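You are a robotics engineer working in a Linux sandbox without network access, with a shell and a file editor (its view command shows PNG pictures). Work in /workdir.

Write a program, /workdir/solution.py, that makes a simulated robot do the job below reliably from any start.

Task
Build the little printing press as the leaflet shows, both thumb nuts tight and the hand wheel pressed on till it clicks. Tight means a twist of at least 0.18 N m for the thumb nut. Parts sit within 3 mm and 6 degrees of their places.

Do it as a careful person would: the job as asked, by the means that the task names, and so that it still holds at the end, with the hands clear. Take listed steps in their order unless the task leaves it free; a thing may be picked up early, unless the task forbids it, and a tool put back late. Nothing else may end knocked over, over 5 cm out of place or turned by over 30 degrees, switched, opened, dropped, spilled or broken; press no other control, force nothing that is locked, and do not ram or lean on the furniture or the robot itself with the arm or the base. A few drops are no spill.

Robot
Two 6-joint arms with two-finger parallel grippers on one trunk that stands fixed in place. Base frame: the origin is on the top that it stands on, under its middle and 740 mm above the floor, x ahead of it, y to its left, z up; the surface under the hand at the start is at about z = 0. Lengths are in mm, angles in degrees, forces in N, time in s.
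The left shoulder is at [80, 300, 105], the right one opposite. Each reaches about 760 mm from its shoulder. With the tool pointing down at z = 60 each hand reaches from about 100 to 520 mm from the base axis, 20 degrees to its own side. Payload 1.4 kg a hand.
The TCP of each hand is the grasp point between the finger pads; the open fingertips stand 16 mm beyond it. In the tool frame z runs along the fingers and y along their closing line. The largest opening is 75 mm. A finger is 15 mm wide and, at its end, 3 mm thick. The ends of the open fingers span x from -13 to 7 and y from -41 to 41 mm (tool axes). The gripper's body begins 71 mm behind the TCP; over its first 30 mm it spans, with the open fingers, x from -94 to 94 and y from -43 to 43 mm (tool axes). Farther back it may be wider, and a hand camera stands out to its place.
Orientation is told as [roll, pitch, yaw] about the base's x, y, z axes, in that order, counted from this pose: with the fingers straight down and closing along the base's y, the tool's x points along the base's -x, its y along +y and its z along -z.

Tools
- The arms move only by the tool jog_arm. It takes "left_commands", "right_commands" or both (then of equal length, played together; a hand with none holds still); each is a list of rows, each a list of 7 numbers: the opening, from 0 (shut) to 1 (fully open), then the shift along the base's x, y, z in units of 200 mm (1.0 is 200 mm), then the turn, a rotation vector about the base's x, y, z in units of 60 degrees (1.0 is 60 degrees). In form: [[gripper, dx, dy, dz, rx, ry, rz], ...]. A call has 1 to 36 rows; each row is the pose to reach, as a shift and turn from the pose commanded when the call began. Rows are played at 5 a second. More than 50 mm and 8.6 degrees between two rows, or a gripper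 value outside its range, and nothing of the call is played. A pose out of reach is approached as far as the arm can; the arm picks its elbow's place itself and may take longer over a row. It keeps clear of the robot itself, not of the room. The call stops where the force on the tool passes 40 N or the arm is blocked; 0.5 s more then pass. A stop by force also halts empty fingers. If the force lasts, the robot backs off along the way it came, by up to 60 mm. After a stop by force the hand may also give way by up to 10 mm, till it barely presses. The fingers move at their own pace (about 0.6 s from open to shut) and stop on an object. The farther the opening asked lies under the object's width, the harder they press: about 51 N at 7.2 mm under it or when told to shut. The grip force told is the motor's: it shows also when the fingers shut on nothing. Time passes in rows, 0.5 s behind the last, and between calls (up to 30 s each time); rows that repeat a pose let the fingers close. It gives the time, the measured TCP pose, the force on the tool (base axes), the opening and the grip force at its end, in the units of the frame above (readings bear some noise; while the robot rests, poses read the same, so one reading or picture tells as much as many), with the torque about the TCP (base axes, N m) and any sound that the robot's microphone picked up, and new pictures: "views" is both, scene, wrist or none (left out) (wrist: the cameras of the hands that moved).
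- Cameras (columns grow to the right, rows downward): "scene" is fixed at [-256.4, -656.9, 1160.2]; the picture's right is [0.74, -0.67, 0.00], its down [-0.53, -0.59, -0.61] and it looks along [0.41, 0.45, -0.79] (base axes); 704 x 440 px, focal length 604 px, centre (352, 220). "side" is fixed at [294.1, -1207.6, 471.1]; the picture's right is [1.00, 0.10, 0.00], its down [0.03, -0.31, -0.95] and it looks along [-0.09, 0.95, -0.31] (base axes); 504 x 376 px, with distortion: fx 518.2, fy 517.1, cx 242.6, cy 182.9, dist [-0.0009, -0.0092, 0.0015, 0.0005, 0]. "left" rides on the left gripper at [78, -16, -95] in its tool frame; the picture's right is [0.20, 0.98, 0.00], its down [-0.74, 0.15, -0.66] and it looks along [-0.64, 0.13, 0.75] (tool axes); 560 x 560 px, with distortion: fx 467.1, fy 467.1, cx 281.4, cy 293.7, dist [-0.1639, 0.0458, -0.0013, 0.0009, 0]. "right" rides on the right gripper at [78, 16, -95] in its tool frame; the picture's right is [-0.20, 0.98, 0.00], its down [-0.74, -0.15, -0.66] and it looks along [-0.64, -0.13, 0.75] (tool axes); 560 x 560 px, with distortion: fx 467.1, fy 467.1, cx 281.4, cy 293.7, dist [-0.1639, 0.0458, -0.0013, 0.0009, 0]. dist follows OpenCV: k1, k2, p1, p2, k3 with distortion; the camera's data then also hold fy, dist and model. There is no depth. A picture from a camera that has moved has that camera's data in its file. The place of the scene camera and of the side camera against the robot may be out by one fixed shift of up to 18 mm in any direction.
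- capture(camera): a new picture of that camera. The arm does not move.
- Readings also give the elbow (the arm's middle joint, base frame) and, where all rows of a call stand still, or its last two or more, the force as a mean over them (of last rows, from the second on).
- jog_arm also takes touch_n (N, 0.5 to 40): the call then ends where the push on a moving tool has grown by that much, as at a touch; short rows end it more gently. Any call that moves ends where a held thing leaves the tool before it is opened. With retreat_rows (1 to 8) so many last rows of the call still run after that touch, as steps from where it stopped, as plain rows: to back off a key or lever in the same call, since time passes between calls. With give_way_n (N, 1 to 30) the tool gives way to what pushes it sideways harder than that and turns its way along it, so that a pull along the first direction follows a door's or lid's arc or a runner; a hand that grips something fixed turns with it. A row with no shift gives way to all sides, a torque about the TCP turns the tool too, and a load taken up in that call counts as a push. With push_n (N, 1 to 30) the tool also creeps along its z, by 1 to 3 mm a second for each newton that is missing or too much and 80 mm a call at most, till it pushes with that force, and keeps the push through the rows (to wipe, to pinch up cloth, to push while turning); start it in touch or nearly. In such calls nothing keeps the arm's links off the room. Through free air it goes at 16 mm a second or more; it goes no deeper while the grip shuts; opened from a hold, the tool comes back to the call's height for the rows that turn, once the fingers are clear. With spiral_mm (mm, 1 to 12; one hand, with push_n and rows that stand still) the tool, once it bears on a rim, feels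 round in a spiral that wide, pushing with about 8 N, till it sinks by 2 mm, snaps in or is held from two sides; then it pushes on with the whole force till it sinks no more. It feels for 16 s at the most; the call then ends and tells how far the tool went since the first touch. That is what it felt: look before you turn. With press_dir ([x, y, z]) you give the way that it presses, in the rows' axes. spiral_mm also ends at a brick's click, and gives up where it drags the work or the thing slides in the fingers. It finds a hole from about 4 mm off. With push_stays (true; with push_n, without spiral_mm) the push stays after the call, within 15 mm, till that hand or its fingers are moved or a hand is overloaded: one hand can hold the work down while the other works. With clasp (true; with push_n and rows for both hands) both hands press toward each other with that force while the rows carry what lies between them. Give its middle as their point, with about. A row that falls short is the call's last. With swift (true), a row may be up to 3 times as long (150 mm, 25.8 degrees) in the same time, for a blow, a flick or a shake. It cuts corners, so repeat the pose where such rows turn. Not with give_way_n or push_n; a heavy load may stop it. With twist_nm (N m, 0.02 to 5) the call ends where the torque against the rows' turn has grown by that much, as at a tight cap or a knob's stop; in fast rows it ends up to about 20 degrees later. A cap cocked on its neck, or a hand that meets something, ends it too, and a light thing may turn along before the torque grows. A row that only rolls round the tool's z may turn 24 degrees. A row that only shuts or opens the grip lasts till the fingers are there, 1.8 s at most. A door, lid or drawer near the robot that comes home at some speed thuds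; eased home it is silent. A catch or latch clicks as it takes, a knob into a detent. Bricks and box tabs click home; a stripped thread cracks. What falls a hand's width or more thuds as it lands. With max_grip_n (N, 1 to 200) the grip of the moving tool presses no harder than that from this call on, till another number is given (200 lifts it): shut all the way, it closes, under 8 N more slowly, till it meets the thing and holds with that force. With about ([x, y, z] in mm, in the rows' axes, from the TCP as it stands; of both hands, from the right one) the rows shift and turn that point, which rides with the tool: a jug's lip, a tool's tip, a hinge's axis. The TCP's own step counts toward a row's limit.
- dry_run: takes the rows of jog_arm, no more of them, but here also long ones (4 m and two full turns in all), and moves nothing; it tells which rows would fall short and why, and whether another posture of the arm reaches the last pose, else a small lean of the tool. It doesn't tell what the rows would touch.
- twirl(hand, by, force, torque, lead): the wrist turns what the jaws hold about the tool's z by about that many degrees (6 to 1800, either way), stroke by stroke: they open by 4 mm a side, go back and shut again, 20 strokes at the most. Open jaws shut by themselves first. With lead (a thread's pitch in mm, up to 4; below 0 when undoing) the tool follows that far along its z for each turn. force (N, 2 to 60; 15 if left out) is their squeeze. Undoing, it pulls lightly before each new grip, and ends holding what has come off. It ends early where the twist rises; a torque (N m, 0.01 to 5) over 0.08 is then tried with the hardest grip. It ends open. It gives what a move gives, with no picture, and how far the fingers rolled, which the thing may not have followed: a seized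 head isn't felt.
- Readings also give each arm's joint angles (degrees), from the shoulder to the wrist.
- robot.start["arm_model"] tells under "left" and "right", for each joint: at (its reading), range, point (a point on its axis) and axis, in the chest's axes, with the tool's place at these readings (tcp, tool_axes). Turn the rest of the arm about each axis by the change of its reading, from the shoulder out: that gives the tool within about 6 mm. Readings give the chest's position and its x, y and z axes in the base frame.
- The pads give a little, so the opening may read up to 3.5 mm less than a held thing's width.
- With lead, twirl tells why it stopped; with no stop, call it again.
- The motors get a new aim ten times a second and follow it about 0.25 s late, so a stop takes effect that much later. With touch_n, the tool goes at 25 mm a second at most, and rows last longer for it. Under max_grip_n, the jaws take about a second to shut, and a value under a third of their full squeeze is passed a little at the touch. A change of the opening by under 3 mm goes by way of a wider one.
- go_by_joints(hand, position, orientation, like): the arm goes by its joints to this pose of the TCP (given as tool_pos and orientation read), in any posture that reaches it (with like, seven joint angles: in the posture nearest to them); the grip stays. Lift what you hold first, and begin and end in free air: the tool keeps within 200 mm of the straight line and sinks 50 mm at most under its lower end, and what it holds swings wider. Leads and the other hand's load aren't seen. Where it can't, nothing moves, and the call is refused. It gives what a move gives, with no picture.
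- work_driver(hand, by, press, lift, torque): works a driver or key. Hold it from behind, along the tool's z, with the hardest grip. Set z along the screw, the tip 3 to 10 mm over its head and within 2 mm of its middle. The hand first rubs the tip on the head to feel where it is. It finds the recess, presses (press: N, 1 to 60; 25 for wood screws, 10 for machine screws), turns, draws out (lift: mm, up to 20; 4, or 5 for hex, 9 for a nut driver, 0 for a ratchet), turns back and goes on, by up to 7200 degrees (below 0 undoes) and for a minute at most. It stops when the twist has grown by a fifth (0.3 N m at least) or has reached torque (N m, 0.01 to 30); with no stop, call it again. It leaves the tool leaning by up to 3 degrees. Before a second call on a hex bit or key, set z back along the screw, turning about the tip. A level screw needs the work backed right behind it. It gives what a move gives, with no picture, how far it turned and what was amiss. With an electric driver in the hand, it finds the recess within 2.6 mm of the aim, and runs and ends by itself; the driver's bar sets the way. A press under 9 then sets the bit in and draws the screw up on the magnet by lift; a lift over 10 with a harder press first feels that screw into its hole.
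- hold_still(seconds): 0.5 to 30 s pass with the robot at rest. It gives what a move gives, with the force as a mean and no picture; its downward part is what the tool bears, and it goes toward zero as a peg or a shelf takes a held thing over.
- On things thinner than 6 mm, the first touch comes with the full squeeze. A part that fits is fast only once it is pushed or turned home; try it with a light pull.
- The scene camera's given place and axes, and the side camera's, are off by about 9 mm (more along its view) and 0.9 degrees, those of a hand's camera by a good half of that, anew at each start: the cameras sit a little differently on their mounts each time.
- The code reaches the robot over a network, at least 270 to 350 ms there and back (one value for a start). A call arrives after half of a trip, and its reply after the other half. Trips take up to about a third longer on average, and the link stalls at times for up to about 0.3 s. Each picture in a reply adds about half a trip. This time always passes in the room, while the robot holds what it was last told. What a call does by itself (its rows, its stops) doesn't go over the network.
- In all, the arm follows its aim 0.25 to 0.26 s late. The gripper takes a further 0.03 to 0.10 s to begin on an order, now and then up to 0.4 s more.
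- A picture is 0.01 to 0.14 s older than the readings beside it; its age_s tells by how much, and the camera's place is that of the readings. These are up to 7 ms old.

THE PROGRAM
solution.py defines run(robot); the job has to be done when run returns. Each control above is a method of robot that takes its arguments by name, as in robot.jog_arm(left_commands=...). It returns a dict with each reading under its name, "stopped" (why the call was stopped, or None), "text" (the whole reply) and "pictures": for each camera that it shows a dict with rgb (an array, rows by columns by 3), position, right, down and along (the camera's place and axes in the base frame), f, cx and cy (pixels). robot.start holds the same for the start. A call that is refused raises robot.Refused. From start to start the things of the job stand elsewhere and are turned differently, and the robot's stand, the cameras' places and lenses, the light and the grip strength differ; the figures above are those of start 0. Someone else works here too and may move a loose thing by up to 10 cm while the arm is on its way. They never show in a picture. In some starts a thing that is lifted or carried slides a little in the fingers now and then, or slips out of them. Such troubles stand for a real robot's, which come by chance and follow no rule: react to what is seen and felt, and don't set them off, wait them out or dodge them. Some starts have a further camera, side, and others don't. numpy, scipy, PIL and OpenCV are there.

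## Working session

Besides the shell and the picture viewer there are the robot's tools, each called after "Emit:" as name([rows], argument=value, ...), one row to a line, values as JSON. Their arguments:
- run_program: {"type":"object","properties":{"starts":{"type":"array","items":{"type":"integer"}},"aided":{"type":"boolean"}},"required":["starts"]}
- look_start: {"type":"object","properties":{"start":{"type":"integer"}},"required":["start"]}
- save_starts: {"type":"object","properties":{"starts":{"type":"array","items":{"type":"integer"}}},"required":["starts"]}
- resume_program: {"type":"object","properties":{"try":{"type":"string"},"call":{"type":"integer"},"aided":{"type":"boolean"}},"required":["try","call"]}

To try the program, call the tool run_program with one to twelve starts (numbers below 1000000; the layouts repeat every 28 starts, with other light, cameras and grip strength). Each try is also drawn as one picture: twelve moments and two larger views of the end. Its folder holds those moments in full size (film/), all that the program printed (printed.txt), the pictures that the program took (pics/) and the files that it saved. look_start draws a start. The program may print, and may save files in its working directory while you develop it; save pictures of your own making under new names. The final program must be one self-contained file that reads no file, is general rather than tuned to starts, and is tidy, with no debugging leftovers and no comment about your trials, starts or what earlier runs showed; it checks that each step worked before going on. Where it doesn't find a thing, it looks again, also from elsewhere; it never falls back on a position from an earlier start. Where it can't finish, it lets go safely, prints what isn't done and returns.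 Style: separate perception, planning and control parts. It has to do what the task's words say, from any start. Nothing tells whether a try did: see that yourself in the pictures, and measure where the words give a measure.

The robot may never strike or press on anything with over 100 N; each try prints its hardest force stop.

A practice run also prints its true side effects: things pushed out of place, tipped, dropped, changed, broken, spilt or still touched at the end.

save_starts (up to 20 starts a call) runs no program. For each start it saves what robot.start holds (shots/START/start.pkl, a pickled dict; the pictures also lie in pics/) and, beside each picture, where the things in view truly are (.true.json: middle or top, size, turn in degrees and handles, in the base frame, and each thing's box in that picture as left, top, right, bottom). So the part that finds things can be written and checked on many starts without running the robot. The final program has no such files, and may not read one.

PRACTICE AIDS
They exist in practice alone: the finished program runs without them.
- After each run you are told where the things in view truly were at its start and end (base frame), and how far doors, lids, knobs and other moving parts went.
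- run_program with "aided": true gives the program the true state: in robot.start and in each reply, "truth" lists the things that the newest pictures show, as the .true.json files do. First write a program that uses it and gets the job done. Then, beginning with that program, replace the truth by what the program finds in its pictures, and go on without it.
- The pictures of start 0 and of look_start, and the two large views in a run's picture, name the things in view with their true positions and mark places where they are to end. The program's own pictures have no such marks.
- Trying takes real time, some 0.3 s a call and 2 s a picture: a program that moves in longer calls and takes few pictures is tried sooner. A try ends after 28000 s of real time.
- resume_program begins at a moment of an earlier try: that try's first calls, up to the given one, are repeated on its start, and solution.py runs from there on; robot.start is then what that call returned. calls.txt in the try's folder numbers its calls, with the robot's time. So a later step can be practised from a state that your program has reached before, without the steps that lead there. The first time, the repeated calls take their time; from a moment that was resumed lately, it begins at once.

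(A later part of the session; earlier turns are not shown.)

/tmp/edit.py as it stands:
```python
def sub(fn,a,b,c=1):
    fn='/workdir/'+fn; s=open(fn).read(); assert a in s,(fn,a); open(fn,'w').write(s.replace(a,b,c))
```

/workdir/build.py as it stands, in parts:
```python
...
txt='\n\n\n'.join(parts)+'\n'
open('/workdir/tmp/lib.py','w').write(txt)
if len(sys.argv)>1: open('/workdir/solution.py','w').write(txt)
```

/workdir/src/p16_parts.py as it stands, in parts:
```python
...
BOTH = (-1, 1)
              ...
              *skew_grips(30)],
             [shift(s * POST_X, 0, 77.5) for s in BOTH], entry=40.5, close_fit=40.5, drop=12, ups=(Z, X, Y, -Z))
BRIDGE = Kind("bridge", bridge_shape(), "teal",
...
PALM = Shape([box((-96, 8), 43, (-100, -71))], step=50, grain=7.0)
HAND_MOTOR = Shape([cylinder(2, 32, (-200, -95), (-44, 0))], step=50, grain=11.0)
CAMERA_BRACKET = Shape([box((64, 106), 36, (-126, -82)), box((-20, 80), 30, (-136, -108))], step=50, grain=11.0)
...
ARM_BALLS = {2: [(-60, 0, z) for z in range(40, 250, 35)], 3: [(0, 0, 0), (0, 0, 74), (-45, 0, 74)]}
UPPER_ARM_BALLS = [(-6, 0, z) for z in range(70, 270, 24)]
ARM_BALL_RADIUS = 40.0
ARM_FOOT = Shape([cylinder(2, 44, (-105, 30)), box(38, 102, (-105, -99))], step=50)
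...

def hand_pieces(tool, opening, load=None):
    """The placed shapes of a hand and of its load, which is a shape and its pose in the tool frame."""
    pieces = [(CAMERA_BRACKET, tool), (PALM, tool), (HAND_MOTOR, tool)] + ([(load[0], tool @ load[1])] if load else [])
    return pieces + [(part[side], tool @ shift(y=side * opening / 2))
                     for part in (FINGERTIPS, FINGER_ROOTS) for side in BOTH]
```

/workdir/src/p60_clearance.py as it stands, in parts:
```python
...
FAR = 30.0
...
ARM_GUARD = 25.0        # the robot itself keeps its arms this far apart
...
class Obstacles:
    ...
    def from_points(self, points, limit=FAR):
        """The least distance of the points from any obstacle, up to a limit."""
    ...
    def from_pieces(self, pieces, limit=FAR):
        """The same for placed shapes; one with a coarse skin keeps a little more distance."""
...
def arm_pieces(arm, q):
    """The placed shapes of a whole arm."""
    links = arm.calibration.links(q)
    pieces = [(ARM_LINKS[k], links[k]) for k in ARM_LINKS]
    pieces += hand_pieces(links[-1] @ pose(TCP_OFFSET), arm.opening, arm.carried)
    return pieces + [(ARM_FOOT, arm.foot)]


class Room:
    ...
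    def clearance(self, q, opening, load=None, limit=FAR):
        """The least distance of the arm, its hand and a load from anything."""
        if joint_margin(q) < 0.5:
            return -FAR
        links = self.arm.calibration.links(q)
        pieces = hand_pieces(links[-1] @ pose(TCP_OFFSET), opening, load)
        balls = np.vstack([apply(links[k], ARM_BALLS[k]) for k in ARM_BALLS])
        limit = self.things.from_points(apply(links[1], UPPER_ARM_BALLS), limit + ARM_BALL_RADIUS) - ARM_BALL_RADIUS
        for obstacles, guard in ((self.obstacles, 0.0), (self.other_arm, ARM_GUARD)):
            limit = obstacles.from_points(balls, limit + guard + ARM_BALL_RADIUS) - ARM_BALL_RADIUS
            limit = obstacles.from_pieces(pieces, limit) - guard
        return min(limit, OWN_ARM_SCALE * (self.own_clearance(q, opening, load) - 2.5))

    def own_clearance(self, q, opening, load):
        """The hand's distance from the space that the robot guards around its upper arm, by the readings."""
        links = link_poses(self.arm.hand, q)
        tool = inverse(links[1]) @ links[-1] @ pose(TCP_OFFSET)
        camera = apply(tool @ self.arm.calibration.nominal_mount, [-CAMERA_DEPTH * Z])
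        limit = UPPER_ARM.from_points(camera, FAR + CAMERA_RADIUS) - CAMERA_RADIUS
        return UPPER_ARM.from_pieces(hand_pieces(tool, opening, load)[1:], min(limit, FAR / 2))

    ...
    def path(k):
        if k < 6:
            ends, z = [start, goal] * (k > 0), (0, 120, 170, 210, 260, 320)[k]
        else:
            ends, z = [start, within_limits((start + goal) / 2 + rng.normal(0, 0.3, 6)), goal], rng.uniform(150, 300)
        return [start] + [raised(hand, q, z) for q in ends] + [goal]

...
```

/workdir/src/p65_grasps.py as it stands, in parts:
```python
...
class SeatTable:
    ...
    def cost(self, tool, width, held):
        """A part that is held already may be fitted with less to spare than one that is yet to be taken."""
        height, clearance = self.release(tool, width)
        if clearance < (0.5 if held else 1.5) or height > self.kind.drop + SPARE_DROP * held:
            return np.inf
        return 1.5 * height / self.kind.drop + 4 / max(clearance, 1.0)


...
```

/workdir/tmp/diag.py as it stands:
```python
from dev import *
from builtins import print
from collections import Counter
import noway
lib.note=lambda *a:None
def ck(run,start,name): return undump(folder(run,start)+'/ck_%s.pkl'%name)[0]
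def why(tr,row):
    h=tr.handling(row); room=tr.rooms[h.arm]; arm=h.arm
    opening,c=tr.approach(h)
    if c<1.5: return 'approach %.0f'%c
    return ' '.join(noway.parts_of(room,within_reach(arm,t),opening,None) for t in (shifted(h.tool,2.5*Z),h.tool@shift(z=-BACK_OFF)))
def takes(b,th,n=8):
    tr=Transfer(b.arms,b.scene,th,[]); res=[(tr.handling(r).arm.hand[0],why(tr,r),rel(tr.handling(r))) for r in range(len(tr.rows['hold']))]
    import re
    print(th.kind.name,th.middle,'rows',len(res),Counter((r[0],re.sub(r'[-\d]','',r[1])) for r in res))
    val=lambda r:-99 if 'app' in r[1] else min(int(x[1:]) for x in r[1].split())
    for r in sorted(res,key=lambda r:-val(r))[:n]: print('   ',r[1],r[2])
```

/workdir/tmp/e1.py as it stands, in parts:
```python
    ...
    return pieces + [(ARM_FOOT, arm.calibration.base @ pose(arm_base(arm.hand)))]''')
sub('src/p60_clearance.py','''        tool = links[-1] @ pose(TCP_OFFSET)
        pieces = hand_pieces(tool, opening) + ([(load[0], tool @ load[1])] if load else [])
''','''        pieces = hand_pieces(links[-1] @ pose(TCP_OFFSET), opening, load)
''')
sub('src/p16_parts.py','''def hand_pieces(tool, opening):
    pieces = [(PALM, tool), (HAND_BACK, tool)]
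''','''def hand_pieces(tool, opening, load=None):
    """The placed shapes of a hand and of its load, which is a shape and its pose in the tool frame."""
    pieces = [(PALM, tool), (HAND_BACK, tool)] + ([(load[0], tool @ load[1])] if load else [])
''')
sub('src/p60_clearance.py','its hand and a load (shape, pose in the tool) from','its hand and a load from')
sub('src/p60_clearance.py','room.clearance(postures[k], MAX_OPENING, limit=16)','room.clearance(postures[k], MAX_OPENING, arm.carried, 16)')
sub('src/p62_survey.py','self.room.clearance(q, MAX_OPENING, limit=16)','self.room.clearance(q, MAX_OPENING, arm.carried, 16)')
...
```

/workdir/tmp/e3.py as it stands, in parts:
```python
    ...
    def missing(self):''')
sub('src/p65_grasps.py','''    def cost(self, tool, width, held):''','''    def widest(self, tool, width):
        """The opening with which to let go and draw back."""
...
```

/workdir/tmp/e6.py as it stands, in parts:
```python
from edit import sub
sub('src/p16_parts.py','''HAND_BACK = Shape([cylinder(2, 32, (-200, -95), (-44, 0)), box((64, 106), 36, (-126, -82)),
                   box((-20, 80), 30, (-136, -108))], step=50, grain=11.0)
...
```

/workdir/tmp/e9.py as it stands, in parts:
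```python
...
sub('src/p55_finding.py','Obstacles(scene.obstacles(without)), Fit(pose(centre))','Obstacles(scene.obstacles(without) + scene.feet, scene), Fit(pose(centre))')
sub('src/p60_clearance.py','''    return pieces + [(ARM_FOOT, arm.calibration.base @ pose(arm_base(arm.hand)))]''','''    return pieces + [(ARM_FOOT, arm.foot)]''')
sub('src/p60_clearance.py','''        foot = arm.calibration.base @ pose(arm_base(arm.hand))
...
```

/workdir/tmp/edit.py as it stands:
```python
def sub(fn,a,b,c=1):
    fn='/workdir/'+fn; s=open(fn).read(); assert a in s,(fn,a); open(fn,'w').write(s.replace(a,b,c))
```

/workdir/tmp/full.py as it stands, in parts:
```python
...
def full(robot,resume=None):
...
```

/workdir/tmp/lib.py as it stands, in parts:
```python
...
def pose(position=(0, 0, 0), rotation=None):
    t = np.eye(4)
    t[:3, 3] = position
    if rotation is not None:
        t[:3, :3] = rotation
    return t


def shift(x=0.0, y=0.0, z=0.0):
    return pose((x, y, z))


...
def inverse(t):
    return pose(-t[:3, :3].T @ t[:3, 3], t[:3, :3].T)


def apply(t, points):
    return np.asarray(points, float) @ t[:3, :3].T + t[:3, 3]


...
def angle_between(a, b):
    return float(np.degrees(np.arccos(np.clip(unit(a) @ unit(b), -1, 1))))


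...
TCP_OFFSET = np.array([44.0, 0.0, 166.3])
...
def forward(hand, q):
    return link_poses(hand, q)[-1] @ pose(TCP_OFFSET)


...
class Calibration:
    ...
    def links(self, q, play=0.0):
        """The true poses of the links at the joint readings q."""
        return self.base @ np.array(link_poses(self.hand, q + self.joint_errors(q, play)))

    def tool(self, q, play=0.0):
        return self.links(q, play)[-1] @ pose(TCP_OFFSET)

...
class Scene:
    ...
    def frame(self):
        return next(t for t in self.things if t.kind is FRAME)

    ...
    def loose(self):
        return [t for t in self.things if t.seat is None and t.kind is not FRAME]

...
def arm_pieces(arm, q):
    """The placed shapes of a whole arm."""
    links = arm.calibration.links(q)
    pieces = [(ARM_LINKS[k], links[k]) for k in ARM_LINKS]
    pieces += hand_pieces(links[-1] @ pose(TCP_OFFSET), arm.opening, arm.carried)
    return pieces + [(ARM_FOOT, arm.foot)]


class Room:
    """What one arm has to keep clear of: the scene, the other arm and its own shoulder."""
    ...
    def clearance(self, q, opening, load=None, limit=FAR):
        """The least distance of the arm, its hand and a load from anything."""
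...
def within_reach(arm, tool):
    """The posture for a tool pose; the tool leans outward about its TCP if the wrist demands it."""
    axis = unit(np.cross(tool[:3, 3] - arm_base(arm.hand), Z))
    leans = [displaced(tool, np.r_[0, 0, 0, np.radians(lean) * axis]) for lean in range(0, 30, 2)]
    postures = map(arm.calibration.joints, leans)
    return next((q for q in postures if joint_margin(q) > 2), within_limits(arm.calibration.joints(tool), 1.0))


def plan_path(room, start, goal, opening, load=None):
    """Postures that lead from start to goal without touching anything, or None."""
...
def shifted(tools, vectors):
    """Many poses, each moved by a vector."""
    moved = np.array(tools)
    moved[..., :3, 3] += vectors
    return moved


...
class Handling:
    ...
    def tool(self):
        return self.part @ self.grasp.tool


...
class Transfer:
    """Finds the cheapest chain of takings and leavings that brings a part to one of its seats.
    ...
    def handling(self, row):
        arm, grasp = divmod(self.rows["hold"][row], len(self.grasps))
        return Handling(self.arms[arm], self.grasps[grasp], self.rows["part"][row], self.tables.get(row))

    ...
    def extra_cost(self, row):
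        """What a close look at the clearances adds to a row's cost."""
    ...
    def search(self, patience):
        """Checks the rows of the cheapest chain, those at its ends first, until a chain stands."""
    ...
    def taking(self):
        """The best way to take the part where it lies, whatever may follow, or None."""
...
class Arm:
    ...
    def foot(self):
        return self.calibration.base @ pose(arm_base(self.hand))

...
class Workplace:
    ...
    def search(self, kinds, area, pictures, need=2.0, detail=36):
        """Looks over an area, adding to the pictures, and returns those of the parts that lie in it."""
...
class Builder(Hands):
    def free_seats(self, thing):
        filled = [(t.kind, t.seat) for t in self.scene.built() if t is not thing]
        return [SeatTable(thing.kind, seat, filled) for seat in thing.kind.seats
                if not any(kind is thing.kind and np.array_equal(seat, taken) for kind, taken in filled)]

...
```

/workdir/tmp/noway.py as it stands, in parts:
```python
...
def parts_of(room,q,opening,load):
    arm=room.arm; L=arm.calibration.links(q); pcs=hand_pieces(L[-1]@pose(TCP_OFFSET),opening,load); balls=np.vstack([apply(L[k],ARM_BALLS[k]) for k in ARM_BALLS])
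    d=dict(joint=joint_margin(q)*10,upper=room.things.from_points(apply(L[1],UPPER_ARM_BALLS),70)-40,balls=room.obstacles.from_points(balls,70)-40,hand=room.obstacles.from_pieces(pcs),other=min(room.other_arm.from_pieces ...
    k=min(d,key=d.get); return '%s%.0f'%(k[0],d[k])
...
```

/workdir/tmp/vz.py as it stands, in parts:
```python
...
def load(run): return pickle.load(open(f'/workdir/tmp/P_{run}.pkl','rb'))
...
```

```bash
cd /workdir; export OMP_NUM_THREADS=1; cat > tmp/d3.py <<'E'
from diag import *
b=ck(29,100,'thumb1'); L,Rr=b.arms
th=[t for t in b.scene.loose() if t.kind is WHEEL][0]
print(b.scene.frame.pose.round(2), L.foot[:3,3])
b2=ck(29,87,'brass0'); th2=[t for t in b2.scene.loose() if t.kind is BRASS][0]
for pk in ([20,-35,105,70,0,0],[40,-5,70,85,0,0],[40,10,50,85,0,0],[50,-15,85,80,0,0],[35,0,60,80,0,0],[-10,-35,105,70,0,0],[45,-10,80,80,0,0],[60,-10,90,80,0,0],[60,-20,100,80,0,0]):
    for bb in (b,b2):
      for a in bb.arms: a.parking=np.radians(pk)*[SIDES[a.hand],1,1,1,1,1]; a.q=a.rest=a.parking
    pts=np.vstack([apply(t,s.corners) for s,t in arm_pieces(L,L.parking)[2:-1]]); pts=apply(inverse(L.calibration.base),pts)
    tr=Transfer(b.arms,b.scene,th,b.free_seats(th)); rows=list(tr.tables); ok=[(tr.extra_cost(r),r) for r in rows]; ok=sorted(o for o in ok if np.isfinite(o[0]))
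    out=[]
    for c,r in ok[:4]:
        h=tr.handling(r); load=(WHEEL.shape,inverse(h.grasp.tool)); o=b.scene.frame.pose[:3,0]
        goal=within_reach(h.arm,shifted(h.tool,(WHEEL.entry+HOVER)*o+APPROACH*Z)); room=Room(h.arm,b.scene,[th])
        out.append('%s%d c%.1f cl%.0f %s'%(h.arm.hand[0],angle_between(h.tool[:3,2],-Z),c,room.clearance(goal,h.grasp.width,load),plan_path(room,h.arm.parking,goal,h.grasp.width,load) is not None))
    h2=Transfer(b2.arms,b2.scene,th2,[]).taking()
    print(pk,'tcp',forward('left',L.parking)[:3,3].round(),'ymax %.0f zmin %.0f'%(pts[:,1].max(),pts[:,2].min()),len(rows),len(ok),out,'87:',h2 and rel(h2)[:30])
E
cd tmp; time python3 d3.py
```

```text
[[ -1.    -0.07  -0.   170.88]
 [  0.07  -1.     0.   193.42]
 [ -0.     0.     1.     5.59]
 [  0.     0.     0.     1.  ]] [ 40.47 293.36 105.01]
[20, -35, 105, 70, 0, 0] tcp [247. 368. 249.] ymax 432 zmin 239 214 4 ['r82 c2.3 cl0 False', 'r82 c2.7 cl-0 False', 'r44 c4.3 cl-0 False', 'r44 c5.5 cl0 False'] 87: None
[40, -5, 70, 85, 0, 0] tcp [271. 477. 296.] ymax 562 zmin 282 214 2 ['r82 c2.3 cl-1 False', 'r82 c3.2 cl-1 False'] 87: None
[40, 10, 50, 85, 0, 0] tcp [328. 525. 317.] ymax 604 zmin 305 214 7 ['r82 c2.3 cl-1 False', 'r82 c2.7 cl-1 False', 'r37 c2.7 cl-1 True', 'r44 c2.8 cl-1 False'] 87: None
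[50, -15, 85, 80, 0, 0] tcp [216. 486. 270.] ymax 574 zmin 257 214 2 ['r82 c2.3 cl-6 False', 'r82 c4.6 cl-5 False'] 87: None
[35, 0, 60, 80, 0, 0] tcp [324. 485. 331.] ymax 556 zmin 320 214 4 ['r82 c2.3 cl0 False', 'r82 c2.7 cl-0 False', 'r44 c3.8 cl-0 False', 'r44 c5.5 cl0 False'] 87: None
[-10, -35, 105, 70, 0, 0] tcp [256. 265. 249.] ymax 339 zmin 239 214 5 ['r82 c2.3 cl-5 False', 'r82 c2.7 cl-5 False', 'r44 c3.1 cl-5 True', 'r44 c3.8 cl-5 False'] 87: None
[45, -10, 80, 80, 0, 0] tcp [248. 488. 275.] ymax 575 zmin 261 214 2 ['r82 c2.3 cl-4 False', 'r82 c4.2 cl-4 False'] 87: None
[60, -10, 90, 80, 0, 0] tcp [183. 513. 226.] ymax 617 zmin 209 214 2 ['r82 c2.3 cl0 False', 'r82 c2.7 cl-0 False'] 87: None
[60, -20, 100, 80, 0, 0] tcp [161. 474. 214.] ymax 578 zmin 198 214 2 ['r82 c2.3 cl-3 False', 'r82 c2.8 cl-3 False'] 87: None
real	3m8.367s
user	3m7.607s
sys	0m0.145s
```

```bash
cd /workdir; export OMP_NUM_THREADS=1; cat > tmp/ed1.py <<'E'
import sys; sys.path.insert(0,'/workdir/tmp')
from edit import sub
sub('src/p60_clearance.py','''        links = self.arm.calibration.links(q)
        pieces = hand_pieces(links[-1] @ pose(TCP_OFFSET), opening, load)
        balls = np.vstack([apply(links[k], ARM_BALLS[k]) for k in ARM_BALLS])
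        limit = self.things.from_points(apply(links[1], UPPER_ARM_BALLS), limit + ARM_BALL_RADIUS) - ARM_BALL_RADIUS
        for obstacles, guard in ((self.obstacles, 0.0), (self.other_arm, ARM_GUARD)):
            limit = obstacles.from_points(balls, limit + guard + ARM_BALL_RADIUS) - ARM_BALL_RADIUS
            limit = obstacles.from_pieces(pieces, limit) - guard
''','''        links = self.arm.calibration.links(q)
        tool, balls = links[-1] @ pose(TCP_OFFSET), np.vstack([apply(links[k], ARM_BALLS[k]) for k in ARM_BALLS])
        limit = self.things.from_points(apply(links[1], UPPER_ARM_BALLS), limit + ARM_BALL_RADIUS) - ARM_BALL_RADIUS
        for obstacles, guard in ((self.obstacles, 0.0), (self.other_arm, ARM_GUARD)):
            limit = obstacles.from_points(balls, limit + guard + ARM_BALL_RADIUS) - ARM_BALL_RADIUS
            limit = obstacles.from_pieces(hand_pieces(tool, opening), limit) - guard
            limit = obstacles.from_pieces(load_pieces(tool, load), limit)
''')
sub('src/p60_clearance.py','''    pieces += hand_pieces(links[-1] @ pose(TCP_OFFSET), arm.opening, arm.carried)
    return pieces + [(ARM_FOOT, arm.foot)]''','''    tool = links[-1] @ pose(TCP_OFFSET)
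    return pieces + hand_pieces(tool, arm.opening) + load_pieces(tool, arm.carried) + [(ARM_FOOT, arm.foot)]''')
sub('src/p60_clearance.py','''UPPER_ARM.from_pieces(hand_pieces(tool, opening, load)[1:], min(limit, FAR / 2))''','''UPPER_ARM.from_pieces(hand_pieces(tool, opening)[1:] + load_pieces(tool, load), min(limit, FAR / 2))''')
sub('src/p16_parts.py','''def hand_pieces(tool, opening, load=None):
    """The placed shapes of a hand and of its load, which is a shape and its pose in the tool frame."""
    pieces = [(CAMERA_BRACKET, tool), (PALM, tool), (HAND_MOTOR, tool)] + ([(load[0], tool @ load[1])] if load else [])
    return pieces + [(part[side], tool @ shift(y=side * opening / 2))
                     for part in (FINGERTIPS, FINGER_ROOTS) for side in BOTH]''','''def hand_pieces(tool, opening):
    fingers = [(part[side], tool @ shift(y=side * opening / 2)) for part in (FINGERTIPS, FINGER_ROOTS) for side in BOTH]
    return [(CAMERA_BRACKET, tool), (PALM, tool), (HAND_MOTOR, tool)] + fingers


def load_pieces(tool, load):
    """The placed shape of a load, which is a shape and its pose in the tool frame, or None."""
    return [(load[0], tool @ load[1])] if load else []''')
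sub('src/p16_parts.py','entry=40.5, close_fit=40.5, drop=12','entry=40.5, close_fit=40.5, drop=22')
sub('src/p65_grasps.py','return 1.5 * height / self.kind.drop','return 2 * height / self.kind.drop')
sub('tmp/noway.py','pcs=hand_pieces(L[-1]@pose(TCP_OFFSET),opening,load)','pcs=hand_pieces(L[-1]@pose(TCP_OFFSET),opening); lp=load_pieces(L[-1]@pose(TCP_OFFSET),load)')
sub('tmp/noway.py','hand=room.obstacles.from_pieces(pcs),','hand=room.obstacles.from_pieces(pcs+lp),load=room.other_arm.from_pieces(lp),')
E
python3 tmp/ed1.py; grep -n "hand_pieces(.*,.*,.*)" src/*.py | grep -v "from_pieces(hand_pieces(tool, opening)" | cut -c1-170; python3 build.py; cd tmp; sed -i 's/^for pk in (.*/for pk in ([20,-35,105,70,0,0],[35,0,60,80,0,0],[0,-20,90,75,0,0],[20,-15,80,80,0,0]):/' d3.py; time python3 d3.py
```

```text
src/p60_clearance.py:67:    return pieces + hand_pieces(tool, arm.opening) + load_pieces(tool, arm.carried) + [(ARM_FOOT, arm.foot)]
src/p65_grasps.py:37:                if part.from_pieces(hand_pieces(tool, grip.width + LET_GO), 3) > 1.0:
[[ -1.    -0.07  -0.   170.88]
 [  0.07  -1.     0.   193.42]
 [ -0.     0.     1.     5.59]
 [  0.     0.     0.     1.  ]] [ 40.47 293.36 105.01]
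[20, -35, 105, 70, 0, 0] tcp [247. 368. 249.] ymax 432 zmin 239 214 4 ['r82 c2.4 cl7 True', 'r82 c3.2 cl7 True', 'r44 c4.8 cl7 True', 'r44 c6.0 cl5 True'] 87: None
[35, 0, 60, 80, 0, 0] tcp [324. 485. 331.] ymax 556 zmin 320 214 4 ['r82 c2.4 cl7 True', 'r82 c3.2 cl7 True', 'r44 c4.3 cl7 True', 'r44 c6.0 cl5 True'] 87: None
[0, -20, 90, 75, 0, 0] tcp [301. 300. 271.] ymax 357 zmin 259 214 5 ['r82 c2.4 cl7 True', 'r82 c3.2 cl7 True', 'r44 c3.6 cl7 True', 'r44 c4.3 cl7 True'] 87: None
[20, -15, 80, 80, 0, 0] tcp [295. 386. 296.] ymax 454 zmin 284 214 4 ['r82 c2.4 cl7 True', 'r82 c3.2 cl7 True', 'r44 c4.8 cl7 True', 'r44 c6.0 cl5 True'] 87: None
real	0m34.696s
user	0m34.567s
sys	0m0.107s
```

```bash
cd /workdir; cat runs/029_*/dev.txt | grep " frame [0-9]" | sed 's/.* frame //' | awk '{b=int($1*20)/20; h[b]++} END{for(k in h) print k,h[k]}' | sort -n | tr '\n' ';'; echo; grep -h " frame 0\.[0-3]" runs/029_*/dev.txt | cut -c1-100 | head -30; grep -n "BEGIN thumb1" -A100 runs/029_start100/dev.txt | grep -v " turn \| tap " | cut -c1-200 | head -50
```

```text
0 3;0.5 1;0.55 4;0.6 19;0.65 38;0.7 73;0.75 63;0.8 14;0.85 4;2 24;3 1;
[657 317/1934s]  p148 frame 0.0 0 [ 0.  0.  0.  0. -0.  0.]
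[975 417/2851s]  p224 frame 0.0 0 [ 0.  0.  0. -0.  0.  0.]
[875 266/2329s]  p171 frame 0.0 0 [ 0.  0.  0.  0.  0. -0.]
296:[606 307/1833s] BEGIN thumb1
297-[610 310/1844s]  p141 examine thumb nut 2 0.7 254 [ -8.5  -6.   -6.3 -22.2  65.6 -30.4]
298-[610 311/1844s]  p141 plan ['r tcp[277. 238.  25.] lean39 w25 q[ 63.  53.  54.  41. -30. -40.] g[-8.  0. 19.]', 'r tcp[130. 207. 150.] lean38 w25 q[ 80.  29.  65.  46. -16. -17.] g[-8.  0. 19.]']
299-[614 311/1851s]  p142 pregrasp 0.81 154 [-0.1  0.6 -0.3  0.1  0.1 -0.2]
300-[619 311/1855s]  p142 closed 23.8 25 [ 1.2  0.3  0.1  0.  -0.  -0.1]
301-[621 312/1861s]  p143 in hand 0.74 111 [-0.4  0.1  0.4 -0.  -1.1 -0. ] 23.8
302-[621 312/1861s]  p143 plan ['r tcp[130. 207. 150.] lean36 w25 q[ 80.  31.  63.  48. -15. -17.] g[-8. -0. 19.]']
303-[623 312/1866s]  p144 in hand 0.75 110 [-0.1 -0.1  0.2 -0.2  0.6  0.1] 23.8
304-[623 312/1866s]  p144 frame 0.53 22 [ 0.1 -0.3 -0.   0.   0.   0.1]
305-[628 313/1872s]  p145 in hand 0.74 110 [-0.  -0.   0.  -0.   0.2 -0. ] 23.8
306-[628 313/1872s]  p145 frame 0.63 20 [ 0.4  0.1  0.  -0.   0.  -0. ]
311-[645 313/1910s]  p145 release 5.97 [-0.  -0.6  0. ]
312-[653 316/1927s]  p147 examine thumb nut 2 0.59 267 [ 1.1 -1.5  4.5 -3.2 -0.5 76.8]
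313-[653 316/1927s]  p147 sits [-0.9  1.2  4.5] 2.91
314-[653 316/1927s]  p147 strokes right 40 37.5
315-[657 317/1934s]  p148 frame 0.0 0 [ 0.  0.  0.  0. -0.  0.]
382-[793 321/2453s]  p150 examine thumb nut 2 0.44 260 [-1.3  1.4 -3.5 -0.8  2.6 75. ]
383-[795 322/2458s]  p151 examine thumb nut 3 0.36 393 [-1.8  0.9 -5.   2.   5.7 74.1]
384-[797 324/2463s]  p152 examine thumb nut 4 0.41 547 [-1.   1.1 -4.5  1.1  0.7 76.6]
385-[932 366/2718s]   !! the thumb nut is not to be found
386-[932 366/2718s] PRINT Setback with the thumb nut: the thumb nut is not to be found.
387-[937 387/2748s]  p212 examine frame 2 0.45 583 [-2.4  6.5 -1.2  1.  -1.6  0.2]
388-[939 404/2774s]  p213 examine frame 3 0.48 733 [-3.   6.5 -2.1  1.1  0.4 -0.1]
389-[943 406/2789s]  p215 examine thumb nut 2 0.45 276 [-2.6  2.7 -3.1  1.9  2.3 73.7]
390-[945 409/2796s]  p216 examine thumb nut 3 0.49 395 [-1.   2.  -2.6 -1.9  1.5 73.1]
391-[945 409/2796s]  p216 sits [ 0.1 -0.7  1.8] 2.43
392-[945 409/2796s]  p216 strokes left 30 22.5
393-[948 410/2801s]  p217 frame 0.63 121 [-1.6  3.5  0.3 -0.2 -0.   0. ]
```

```bash
cd /workdir; grep -n "BEGIN steel0" -A60 runs/029_start86/dev.txt | grep "steel\|sits\|!!\|set\|release" | cut -c1-200 | head -30; for s in 79 82 91 101 103 100; do grep -h "sits" runs/029_start$s/dev.txt | sed 's/.*sits //' | tr '\n' ';' | sed 's/  */ /g'; echo; done
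```

```text
53:[137 105/589s] BEGIN steel0
54-[141 113/609s]  p47 examine steel roller 2 0.59 396 [ 0.1  0.8 -0.3 -0.6 -4.1 -0. ]
66-[165 119/655s]  p52 set [0. 0. 0.] 11.21 [-0.5  0.3  0. ]
67-[165 119/655s]  p52 release 11.21 [-0.5  0.3  0. ]
68-[173 122/674s]  p54 examine steel roller 2 0.57 276 [   2.6   -0.7   -2.1    1.7   17.8 -177.1]
69-[173 122/674s]  p54 sits [-2.5  1.1 -2. ] 3.59
70-[173 122/674s]   !! the steel roller is not in its place
71-[173 122/674s] PRINT Setback with the steel roller: the steel roller is not in its place.
73-[181 127/693s]  p58 examine steel roller 2 0.58 241 [ -0.2   0.2  -0.7  -7.2 -28.2 177.5]
74-[181 127/693s]  p58 sits [-2.3  0.8 -2.8] 4.83
76-[181 156/733s]   !! the hands find no way to move the steel roller
77-[181 156/733s] PRINT Setback with the steel roller: the hands find no way to move the steel roller.
79-[189 159/757s]  p62 examine steel roller 2 0.65 263 [ -0.7   1.    2.7  -4.  -23.1 176.3]
80-[189 159/757s]  p62 sits [-1.8 -0.3 -0. ] 0.5
81-[189 159/757s] DONE steel0 [-1.   0.1  0. ] rss 405
82-[189 159/758s] CK steel0 call 189
97-[228 164/814s]  p69 set [0. 0. 0.] 0.31 [-0.4 -0.3  0. ]
98-[228 164/814s]  p69 release 0.31 [-0.4 -0.3  0. ]
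100-[236 165/828s]  p71 sits [0.6 0.1 0.3] 0.81
[ 0.3 -0.4 0. ] 0.56;[-0.4 0. 0.5] 0.87;[-0.8 -0.3 0.1] 1.01;[-0.4 -0.6 0.7] 0.88;[ 0.5 -0.2 0.7] 0.37;[ 1.6 0. -0. ] 0.6;[-0.4 -0.2 0.2] 0.45;[0.2 0.1 0.1] 0.63;[-0.7 -0.8 1.1] 0.17;[-0.5 -0.4 6.5] 1.95;[-0.1 -0.4 1. ] 0.41;[-0.2 -0.5 6.1] 2.26;[0.1 0. 1. ] 1.0;[-2.5 -0.9 0.6] 0.62;
[ 0. -0.1 0.2] 0.86;[ 0.3 0.3 -0. ] 0.55;[-1.5 -0.4 0.3] 0.14;[ 0.2 1.2 -0.7] 0.66;[-0.6 -0.3 0.7] 0.58;[-0.1 3.3 0.2] 0.06;[-0. -0.4 -0.4] 0.51;[-0.2 -0.4 -0.5] 0.33;[ 1. -0.7 -0.2] 0.86;[-0.6 0.2 7.6] 1.05;[-0.4 0.3 6.9] 2.55;[-0.3 0.5 0.4] 2.44;[-0.1 -0. 6.8] 1.47;[-0.6 -0. 1.2] 1.69;[-2.2 -0.7 -0.2] 0.33;
[0.2 0.1 0.2] 0.4;[-0. -0.1 0.3] 0.57;[ 1.3 -0.5 -0.1] 0.15;[-0.3 -2.3 0.3] 0.42;[ 0. -0.6 0.6] 0.23;[ 0.5 -2.1 -0.1] 0.69;[-0.1 0. 3.5] 1.58;[ 0.3 -0.3 -0.2] 0.54;[ 0.7 -0.8 -0.6] 0.9;[-0.8 0. 1.1] 0.19;[-0.2 0.2 5.9] 2.32;[-0. 0.1 0.6] 1.27;[ 0.3 -0.5 7. ] 1.21;[ 0.1 -0. 0.7] 1.03;[ 0.5 0. -0.8] 0.55;
[-0.5 0. -0.1] 0.54;[0.1 0. 0.4] 0.27;[ 1. 0.2 -0. ] 0.21;[-0.7 0.7 0.2] 0.3;[0.3 0.8 0.4] 0.7;[0.6 0.5 0.2] 0.34;[0.1 0.2 0. ] 0.22;[ 0.2 0.3 -0.2] 0.39;[ 0.3 -0.4 0.8] 0.19;[ 0. -0.2 6.4] 0.34;[-0.6 -0. 0.2] 1.45;[0.7 0.3 6.1] 1.88;[0.6 0.5 0.6] 2.08;[-2. 1. -0.3] 0.34;
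[0.5 0.1 0.4] 0.46;[-0.1 -0.4 -0.1] 1.15;[ 1.7 -1.2 -1.4] 1.41;[-0.1 0.1 0.5] 0.24;[ 0.3 -0.9 0.6] 0.39;[-0.3 0.5 -0.1] 0.81;[-0.2 0.1 -0.1] 0.48;[-0. -0.5 -0.5] 0.52;[0.9 0.4 0.5] 0.38;[0.4 0.1 6.2] 1.36;[-0.1 0.4 0.7] 1.04;[0.3 0.1 6.2] 2.13;[0.1 0.1 0.9] 1.06;[ 1.6 0.2 -1.5] 0.3;
[-0.9 -0. -0.6] 1.32;[-0.3 0.1 0.2] 0.18;[ 0.4 -0.3 0.5] 0.16;[-0.6 0.6 0.4] 0.48;[-0.6 -0.8 -0.4] 2.68;[0.5 0.2 0.7] 0.49;[ 0.5 0.2 -0. ] 0.7;[0.2 0.1 0.3] 0.35;[ 0.7 -0.2 -0.3] 0.58;[0.1 0.1 6.5] 1.99;[0. 0.1 0.2] 1.58;[-0.9 1.2 4.5] 2.91;[ 0.1 -0.7 1.8] 2.43;[-0.2 -1.5 2.4] 0.84;[-0.2 -0.1 0.6] 1.15;[-0.5 -0.1 1.1] 0.66;
```

```bash
cd /workdir; sed -n 315,382p runs/029_start100/dev.txt | sed 's/.*turn //' | tr '\n' ';' | sed 's/  */ /g' | cut -c1-3500; echo; sed -n 393,412p runs/029_start100/dev.txt | cut -c1-150; python3 - <<'E'
import pickle,sys,numpy as np
sys.path.insert(0,'/workdir/tmp')
L=pickle.load(open('/workdir/runs/029_start100/log.pkl','rb'))
for n,name,k,rep in L:
    if 640<=n<=800 and name=='capture':
        t=[x for x in rep['truth'] if x['name']=='press frame']; nn=[x['centre'] for x in rep['truth'] if x['name']=='thumb nut']
        print(n,t and (t[0]['centre'],t[0]['yaw']),nn)
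for n,name,k,rep in L:
    if 770<=n<=790 and name=='jog_arm': print(n,k.get('twist_nm'),rep['stopped'],rep['right_opening'],rep['right_moment'],rep['right_contact_force'],rep['right_tool_pos'])
E
```

```text
[657 317/1934s] p148 frame 0.0 0 [ 0. 0. 0. 0. -0. 0.];39.43 0.18 True [ 1. 0.4 -0.1];78.55 0.18 True [1. 0.8 5.1];117.53 0.18 True [0.7 1.6 5.8];156.61 0.18 True [1.1 1.4 5. ];195.73 0.18 True [0.9 1.4 6.3];234.98 0.18 True [0.7 1.3 3.7];274.34 0.18 True [1.6 0.7 5.6];313.21 0.18 True [0.7 1.7 4.3];352.33 0.18 True [1.6 1.6 4.9];391.45 0.18 True [1.1 0.8 5.9];430.37 0.18 True [1. 1.2 5.4];469.39 0.18 True [1.2 1.1 5.8];508.7 0.18 True [0.6 1.7 6. ];547.59 0.18 True [1.3 2. 6.1];586.45 0.18 True [1.1 1.5 4.9];625.41 0.18 True [1.2 2. 5.8];664.35 0.18 True [0.8 1. 5.7];703.53 0.18 True [0.9 1.7 5.7];742.96 0.18 True [1.5 1.4 5.9];782.0 0.18 True [0.7 1. 5.7];821.17 0.18 True [1.4 1.2 5.8];860.6 0.18 True [2.6 1.1 5.8];899.57 0.18 True [0.7 1.6 5.9];938.62 0.18 True [2.3 0.9 6.2];977.54 0.18 True [0.5 1.7 4.9];1016.84 0.18 True [1.7 1.8 6.1];1055.78 0.18 True [1.4 1.8 5.6];1095.3 0.18 True [3.2 1.3 6.2];1134.45 0.18 True [0.7 1.2 4.5];1173.58 0.18 True [2.8 0.8 6.1];1212.73 0.18 True [1.1 1.8 4.3];1251.82 0.18 True [0.8 0.9 6.3];1290.78 0.18 True [0.9 2.3 6.5];1329.47 0.18 True [0.6 1.8 6.1];1368.59 0.18 True [0.5 1.8 6.2];1407.81 0.18 True [0.4 1.9 5.9];1446.72 0.18 True [1.2 1.9 5.6];1485.61 0.18 True [0.4 1.6 6.4];1524.49 0.18 True [1. 1.9 4. ];1563.32 0.18 True [1.3 1.2 5.4];1602.36 0.18 True [1.3 1.7 5.4];1641.46 0.18 True [1.2 1.6 5.8];1680.82 0.18 True [0.8 2.5 5. ];1719.72 0.18 True [0.9 2.3 5.5];1759.24 0.18 True [1.2 1.9 3.8];1798.39 0.18 True [2. 1.7 5.7];1837.81 0.18 True [1.1 1.1 5.5];1877.34 0.18 True [0.7 1.2 6.7];1916.33 0.18 True [1.2 1. 6.9];1955.37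 0.18 True [1.1 1.4 5.3];1994.33 0.18 True [0.5 1.4 6.5];2033.2 0.18 True [1.2 1.3 5.5];2071.81 0.18 True [1.4 1.2 5.7];2110.59 0.18 True [0.5 1.2 6.1];2119.1 0.18 False [0.2 1.1 5.7];2146.93 0.35 True [-0.2 1. 5.1];2175.32 0.35 True [-1.3 2.2 5.4];2176.06 0.35 True [-1.2 2.3 6. ];2176.41 0.35 True [-1. 2.6 6.1];2176.6 0.35 True [-0.8 2.6 6. ];2176.67 0.35 True [-0.7 2.6 6. ];2181.48 0.18 True [-1.5 2.3 5.2];2181.63 0.18 False [-1.6 1.8 6.4];2219.39 0.35 True [-1.1 2.1 5.9];2219.64 0.35 False [-1.8 1.5 7.2];2219.92 0.35 False [-1.1 1. 7.3];[793 321/2453s] p150 examine thumb nut 2 0.44 260 [-1.3 1.4 -3.5 -0.8 2.6 75. ];

[948 410/2801s]  p217 frame 0.63 121 [-1.6  3.5  0.3 -0.2 -0.   0. ]
[952 410/2806s]  p217 turn 0.13 0.18 False [-0.9 -1.9 -0.6]
[953 410/2809s]  p217 turn 0.88 0.35 False [-1.  -2.  -0.8]
[955 410/2814s]  p217 turn 1.31 0.35 False [-0.5 -1.7 -0.8]
[963 413/2830s]  p219 examine thumb nut 2 0.74 256 [ 0.1  1.   0.6  0.7  1.7 76.1]
[963 413/2830s]  p219 sits [-0.2 -1.5  2.4] 0.84
[963 413/2830s]   !! the thumb nut is not down on the bridge
[963 413/2830s] PRINT Setback with the thumb nut: the thumb nut is not down on the bridge.
[967 414/2837s]  p221 examine frame 2 0.74 446 [ 0.3 -1.7  2.4 -1.2 -0.2 -0.2]
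[971 416/2845s]  p223 examine thumb nut 2 0.77 254 [-0.2 -1.2 -1.8  1.7  0.7 74.8]
[971 416/2845s]  p223 sits [-0.2 -0.1  0.6] 1.15
[971 416/2845s]  p223 strokes right 50 45.0
[975 417/2851s]  p224 frame 0.0 0 [ 0.  0.  0. -0.  0.  0.]
[980 417/2857s]  p224 turn 1.03 0.18 False [ 0.4 -0.2 -0.3]
[981 417/2859s]  p224 turn 1.58 0.35 False [-0.1 -0.3 -0.2]
[983 417/2864s]  p224 turn 1.99 0.35 False [0.  0.8 5.4]
[992 420/2881s]  p226 examine thumb nut 2 0.78 230 [ 0.5 -0.   0.6  0.5 -1.6 75.8]
[992 420/2881s]  p226 sits [-0.5 -0.1  1.1] 0.66
[992 420/2881s] DONE thumb1 [-0.5 -0.4  0. ] rss 406
[992 420/2881s] CK thumb1 call 992
651 ([174.0, 188.0, 73.0], 177.0) [[219.0, 165.0, 140.0], [129.0, 212.0, 146.0]]
653 ([174.0, 188.0, 73.0], 177.0) [[219.0, 165.0, 140.0], [129.0, 212.0, 146.0]]
657 ([174.0, 188.0, 73.0], 177.0) [[219.0, 165.0, 140.0], [129.0, 212.0, 146.0]]
791 ([171.0, 189.0, 73.0], 174.0) [[215.0, 163.0, 140.0], [128.0, 215.0, 140.0]]
793 ([171.0, 189.0, 73.0], 174.0) [[215.0, 163.0, 140.0], [128.0, 215.0, 140.0]]
795 ([171.0, 189.0, 73.0], 174.0) [[215.0, 163.0, 140.0], [128.0, 215.0, 140.0]]
797 ([171.0, 189.0, 73.0], 174.0) [[215.0, 163.0, 140.0], [128.0, 215.0, 140.0]]
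799 ([171.0, 189.0, 73.0], 174.0) [[215.0, 163.0, 140.0], [128.0, 215.0, 140.0]]
770 0.18 stopped in row 4 (right hand): the torque grew by the amount asked; the commanded pose is now the measured one 23.7 [-0.1, 0.15, -0.07] [-0.7, -1.4, -1.2] [122.6, 215.4, 171.6]
771 0.35 None 23.6 [0.29, 0.05, 0.58] [0.2, -11.8, -5.0] [117.8, 215.3, 171.1]
772 None None 23.6 [-0.08, 0.07, 0.04] [-0.1, 0.3, -0.2] [123.6, 217.2, 171.9]
773 0.35 None 23.7 [-0.19, -0.1, 0.81] [2.2, 2.6, 2.3] [117.8, 216.2, 171.6]
774 0.35 None 23.7 [-0.06, -0.09, 0.72] [2.6, 2.6, 2.3] [117.9, 216.4, 171.7]
775 0.35 None 23.7 [-0.01, 0.02, 0.59] [2.2, 2.0, 1.5] [118.6, 216.6, 171.8]
776 0.35 None 23.7 [0.23, 0.03, 0.57] [2.3, -5.1, -0.4] [119.1, 216.6, 171.8]
777 0.35 None 23.7 [0.05, 0.02, 0.28] [0.7, -1.1, -0.4] [119.4, 216.5, 172.1]
778 0.18 None 23.7 [0.0, -0.09, 0.85] [2.7, 1.1, -0.3] [116.5, 216.5, 171.3]
779 None None 23.5 [-0.11, 0.04, 0.11] [1.2, 3.9, 1.1] [123.6, 216.5, 172.1]
780 0.18 stopped in row 3 (right hand): the torque grew by the amount asked; the commanded pose is now the measured one 23.5 [0.05, 0.19, 0.04] [-2.0, -5.1, -3.1] [122.1, 216.7, 172.2]
781 0.35 None 23.1 [0.1, 0.02, 0.35] [0.4, -2.8, 0.3] [117.1, 216.3, 172.0]
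782 None None 23.1 [-0.19, 0.06, 0.06] [0.8, 2.9, 2.6] [123.6, 216.1, 173.1]
783 0.35 stopped in row 4 (right hand): the torque grew by the amount asked; the commanded pose is now the measured one 23.1 [0.06, 0.09, -0.04] [-2.0, -5.9, -3.9] [121.8, 216.5, 172.9]
784 None None 23.0 [0.07, -0.02, -0.02] [0.6, 1.7, 4.2] [123.7, 216.0, 173.3]
785 0.35 stopped in row 4 (right hand): the torque grew by the amount asked; the commanded pose is now the measured one 23.0 [0.04, 0.07, 0.05] [-0.7, -5.3, -3.5] [122.8, 215.9, 173.0]
786 None None 23.0 [0.12, 0.01, -0.05] [-1.4, -3.0, -4.2] [123.4, 216.0, 173.6]
787 None None 44.9 [0.01, 0.01, -0.02] [-0.5, -2.5, -1.5] [123.9, 216.6, 177.8]
788 None None 44.9 [-0.01, 0.0, 0.0] [-1.1, -1.6, 1.0] [124.2, 215.4, 210.2]
789 None None 44.9 [-0.05, 0.01, 0.05] [0.1, -0.1, 1.4] [247.2, -367.7, 250.2]
790 None None 44.9 [-0.03, 0.0, 0.02] [0.4, -0.5, 1.7] [247.2, -367.7, 250.1]
```

```bash
cd /workdir; python3 - <<'E'
import glob,re,numpy as np
for f in sorted(glob.glob('runs/02[69]_*/dev.txt')):
    cur=None;out=[]
    def fin():
        if cur and len(cur[1])>5:
            T=np.array([t[0] for t in cur[1]]); d=np.diff(T); z=np.array([t[3][2] for t in cur[1]]); st=float(cur[0][1]); full=d[(d>st-6)]
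            tail=' '.join('%.0f%s'%(t[0]-T[-1],'' if t[2] else ('s' if t[1]<.2 else 'T')) for t in cur[1][-5:])
            print(f[5:18].split('/')[0][4:],cur[0][0][0],cur[0][1],cur[0][2][:4],'n',len(T),'short %.1f..%.1f'%(st-full.max(),st-full.min()),'z %.1f %.1f %.1f'%(z[0],np.median(z),z[-1]),'tot %.0f'%T[-1],tail)
    for l in open(f):
        m=re.search(r'strokes (\w+) (\S+) (\S+)',l)
        if m: fin(); cur=(m.groups(),[])
        m=re.search(r'turn (\S+) (\S+) (\w+) \[(.*)\]',l)
        if m and cur and 'release' not in l: cur[1].append((float(m[1]),float(m[2]),m[3]=='True',[float(x) for x in m[4].split()]))
        if 'DONE' in l: fin(); cur=None
E
```

```text
start68 l 40 7.5 n 58 short 0.7..1.3 z -0.8 0.7 1.0 tot 2181 -73 -35 -14s -3T 0T
start68 l 150 0.0 n 17 short 0.6..1.4 z -0.9 -1.0 -0.1 tot 2159 -221 -72 -22s -0T 0T
start70 l 150 7.5 n 24 short 0.6..1.2 z -1.9 -3.0 -2.4 tot 2256 -52 -24 -22s -0T 0T
start70 l 150 7.5 n 24 short 0.8..1.4 z -1.5 -4.5 -4.7 tot 2254 -42 -25 -24s -0T 0T
start75 l 80 7.5 n 30 short 0.7..1.5 z -2.1 -0.6 -0.5 tot 2166 -114 -36 -22s -0T 0T
start75 l 50 22.5 n 46 short 0.2..1.2 z -0.7 0.5 1.0 tot 2160 -93 -44 -19s -1T 0T
start100 l 130 15.0 n 19 short 0.3..0.9 z -1.3 -1.9 1.1 tot 2166 -224 -95 -15s -8T 0T
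start100 r 40 37.5 n 66 short 0.5..2.2 z -0.1 5.8 7.3 tot 2220 -38 -38s -1 -0T 0T
start101 l 140 7.5 n 18 short 0.7..1.3 z -2.0 -3.5 -4.0 tot 2149 -202 -64 -16s -1T 0T
start101 l 130 7.5 n 19 short 0.9..1.3 z -0.8 -3.1 -4.3 tot 2180 -247 -118 -36s -1T 0T
start103 l 90 7.5 n 26 short 0.5..3.2 z -0.8 -3.8 -3.7 tot 2151 -193 -103 -16s -2T 0T
start103 l 40 22.5 n 58 short -0.3..1.1 z 1.0 -0.9 0.2 tot 2169 -38 -19s -1 -1T 0T
start79 l 80 15.0 n 29 short 0.3..3.9 z -0.4 0.4 0.6 tot 2153 -170 -91 -15s -0T 0T
start79 l 50 22.5 n 46 short 0.3..1.1 z 0.1 1.3 2.1 tot 2150 -81 -32 -13s -11T 0T
start82 l 150 15.0 n 17 short -0.3..0.6 z -0.5 -1.6 -0.6 tot 2169 -222 -72 -18s -3T 0T
start82 l 90 15.0 n 34 short -0.1..0.6 z 0.3 -1.5 -1.1 tot 2236 -51 -1 -1s 0T 0T
start91 l 150 7.5 n 17 short 1.0..1.6 z -0.3 -0.6 0.2 tot 2213 -280 -131 -29s -0T 0T
start91 l 40 15.0 n 59 short 0.2..1.0 z -0.1 -0.3 -0.0 tot 2208 -40 -16s -2 -1T 0T
```

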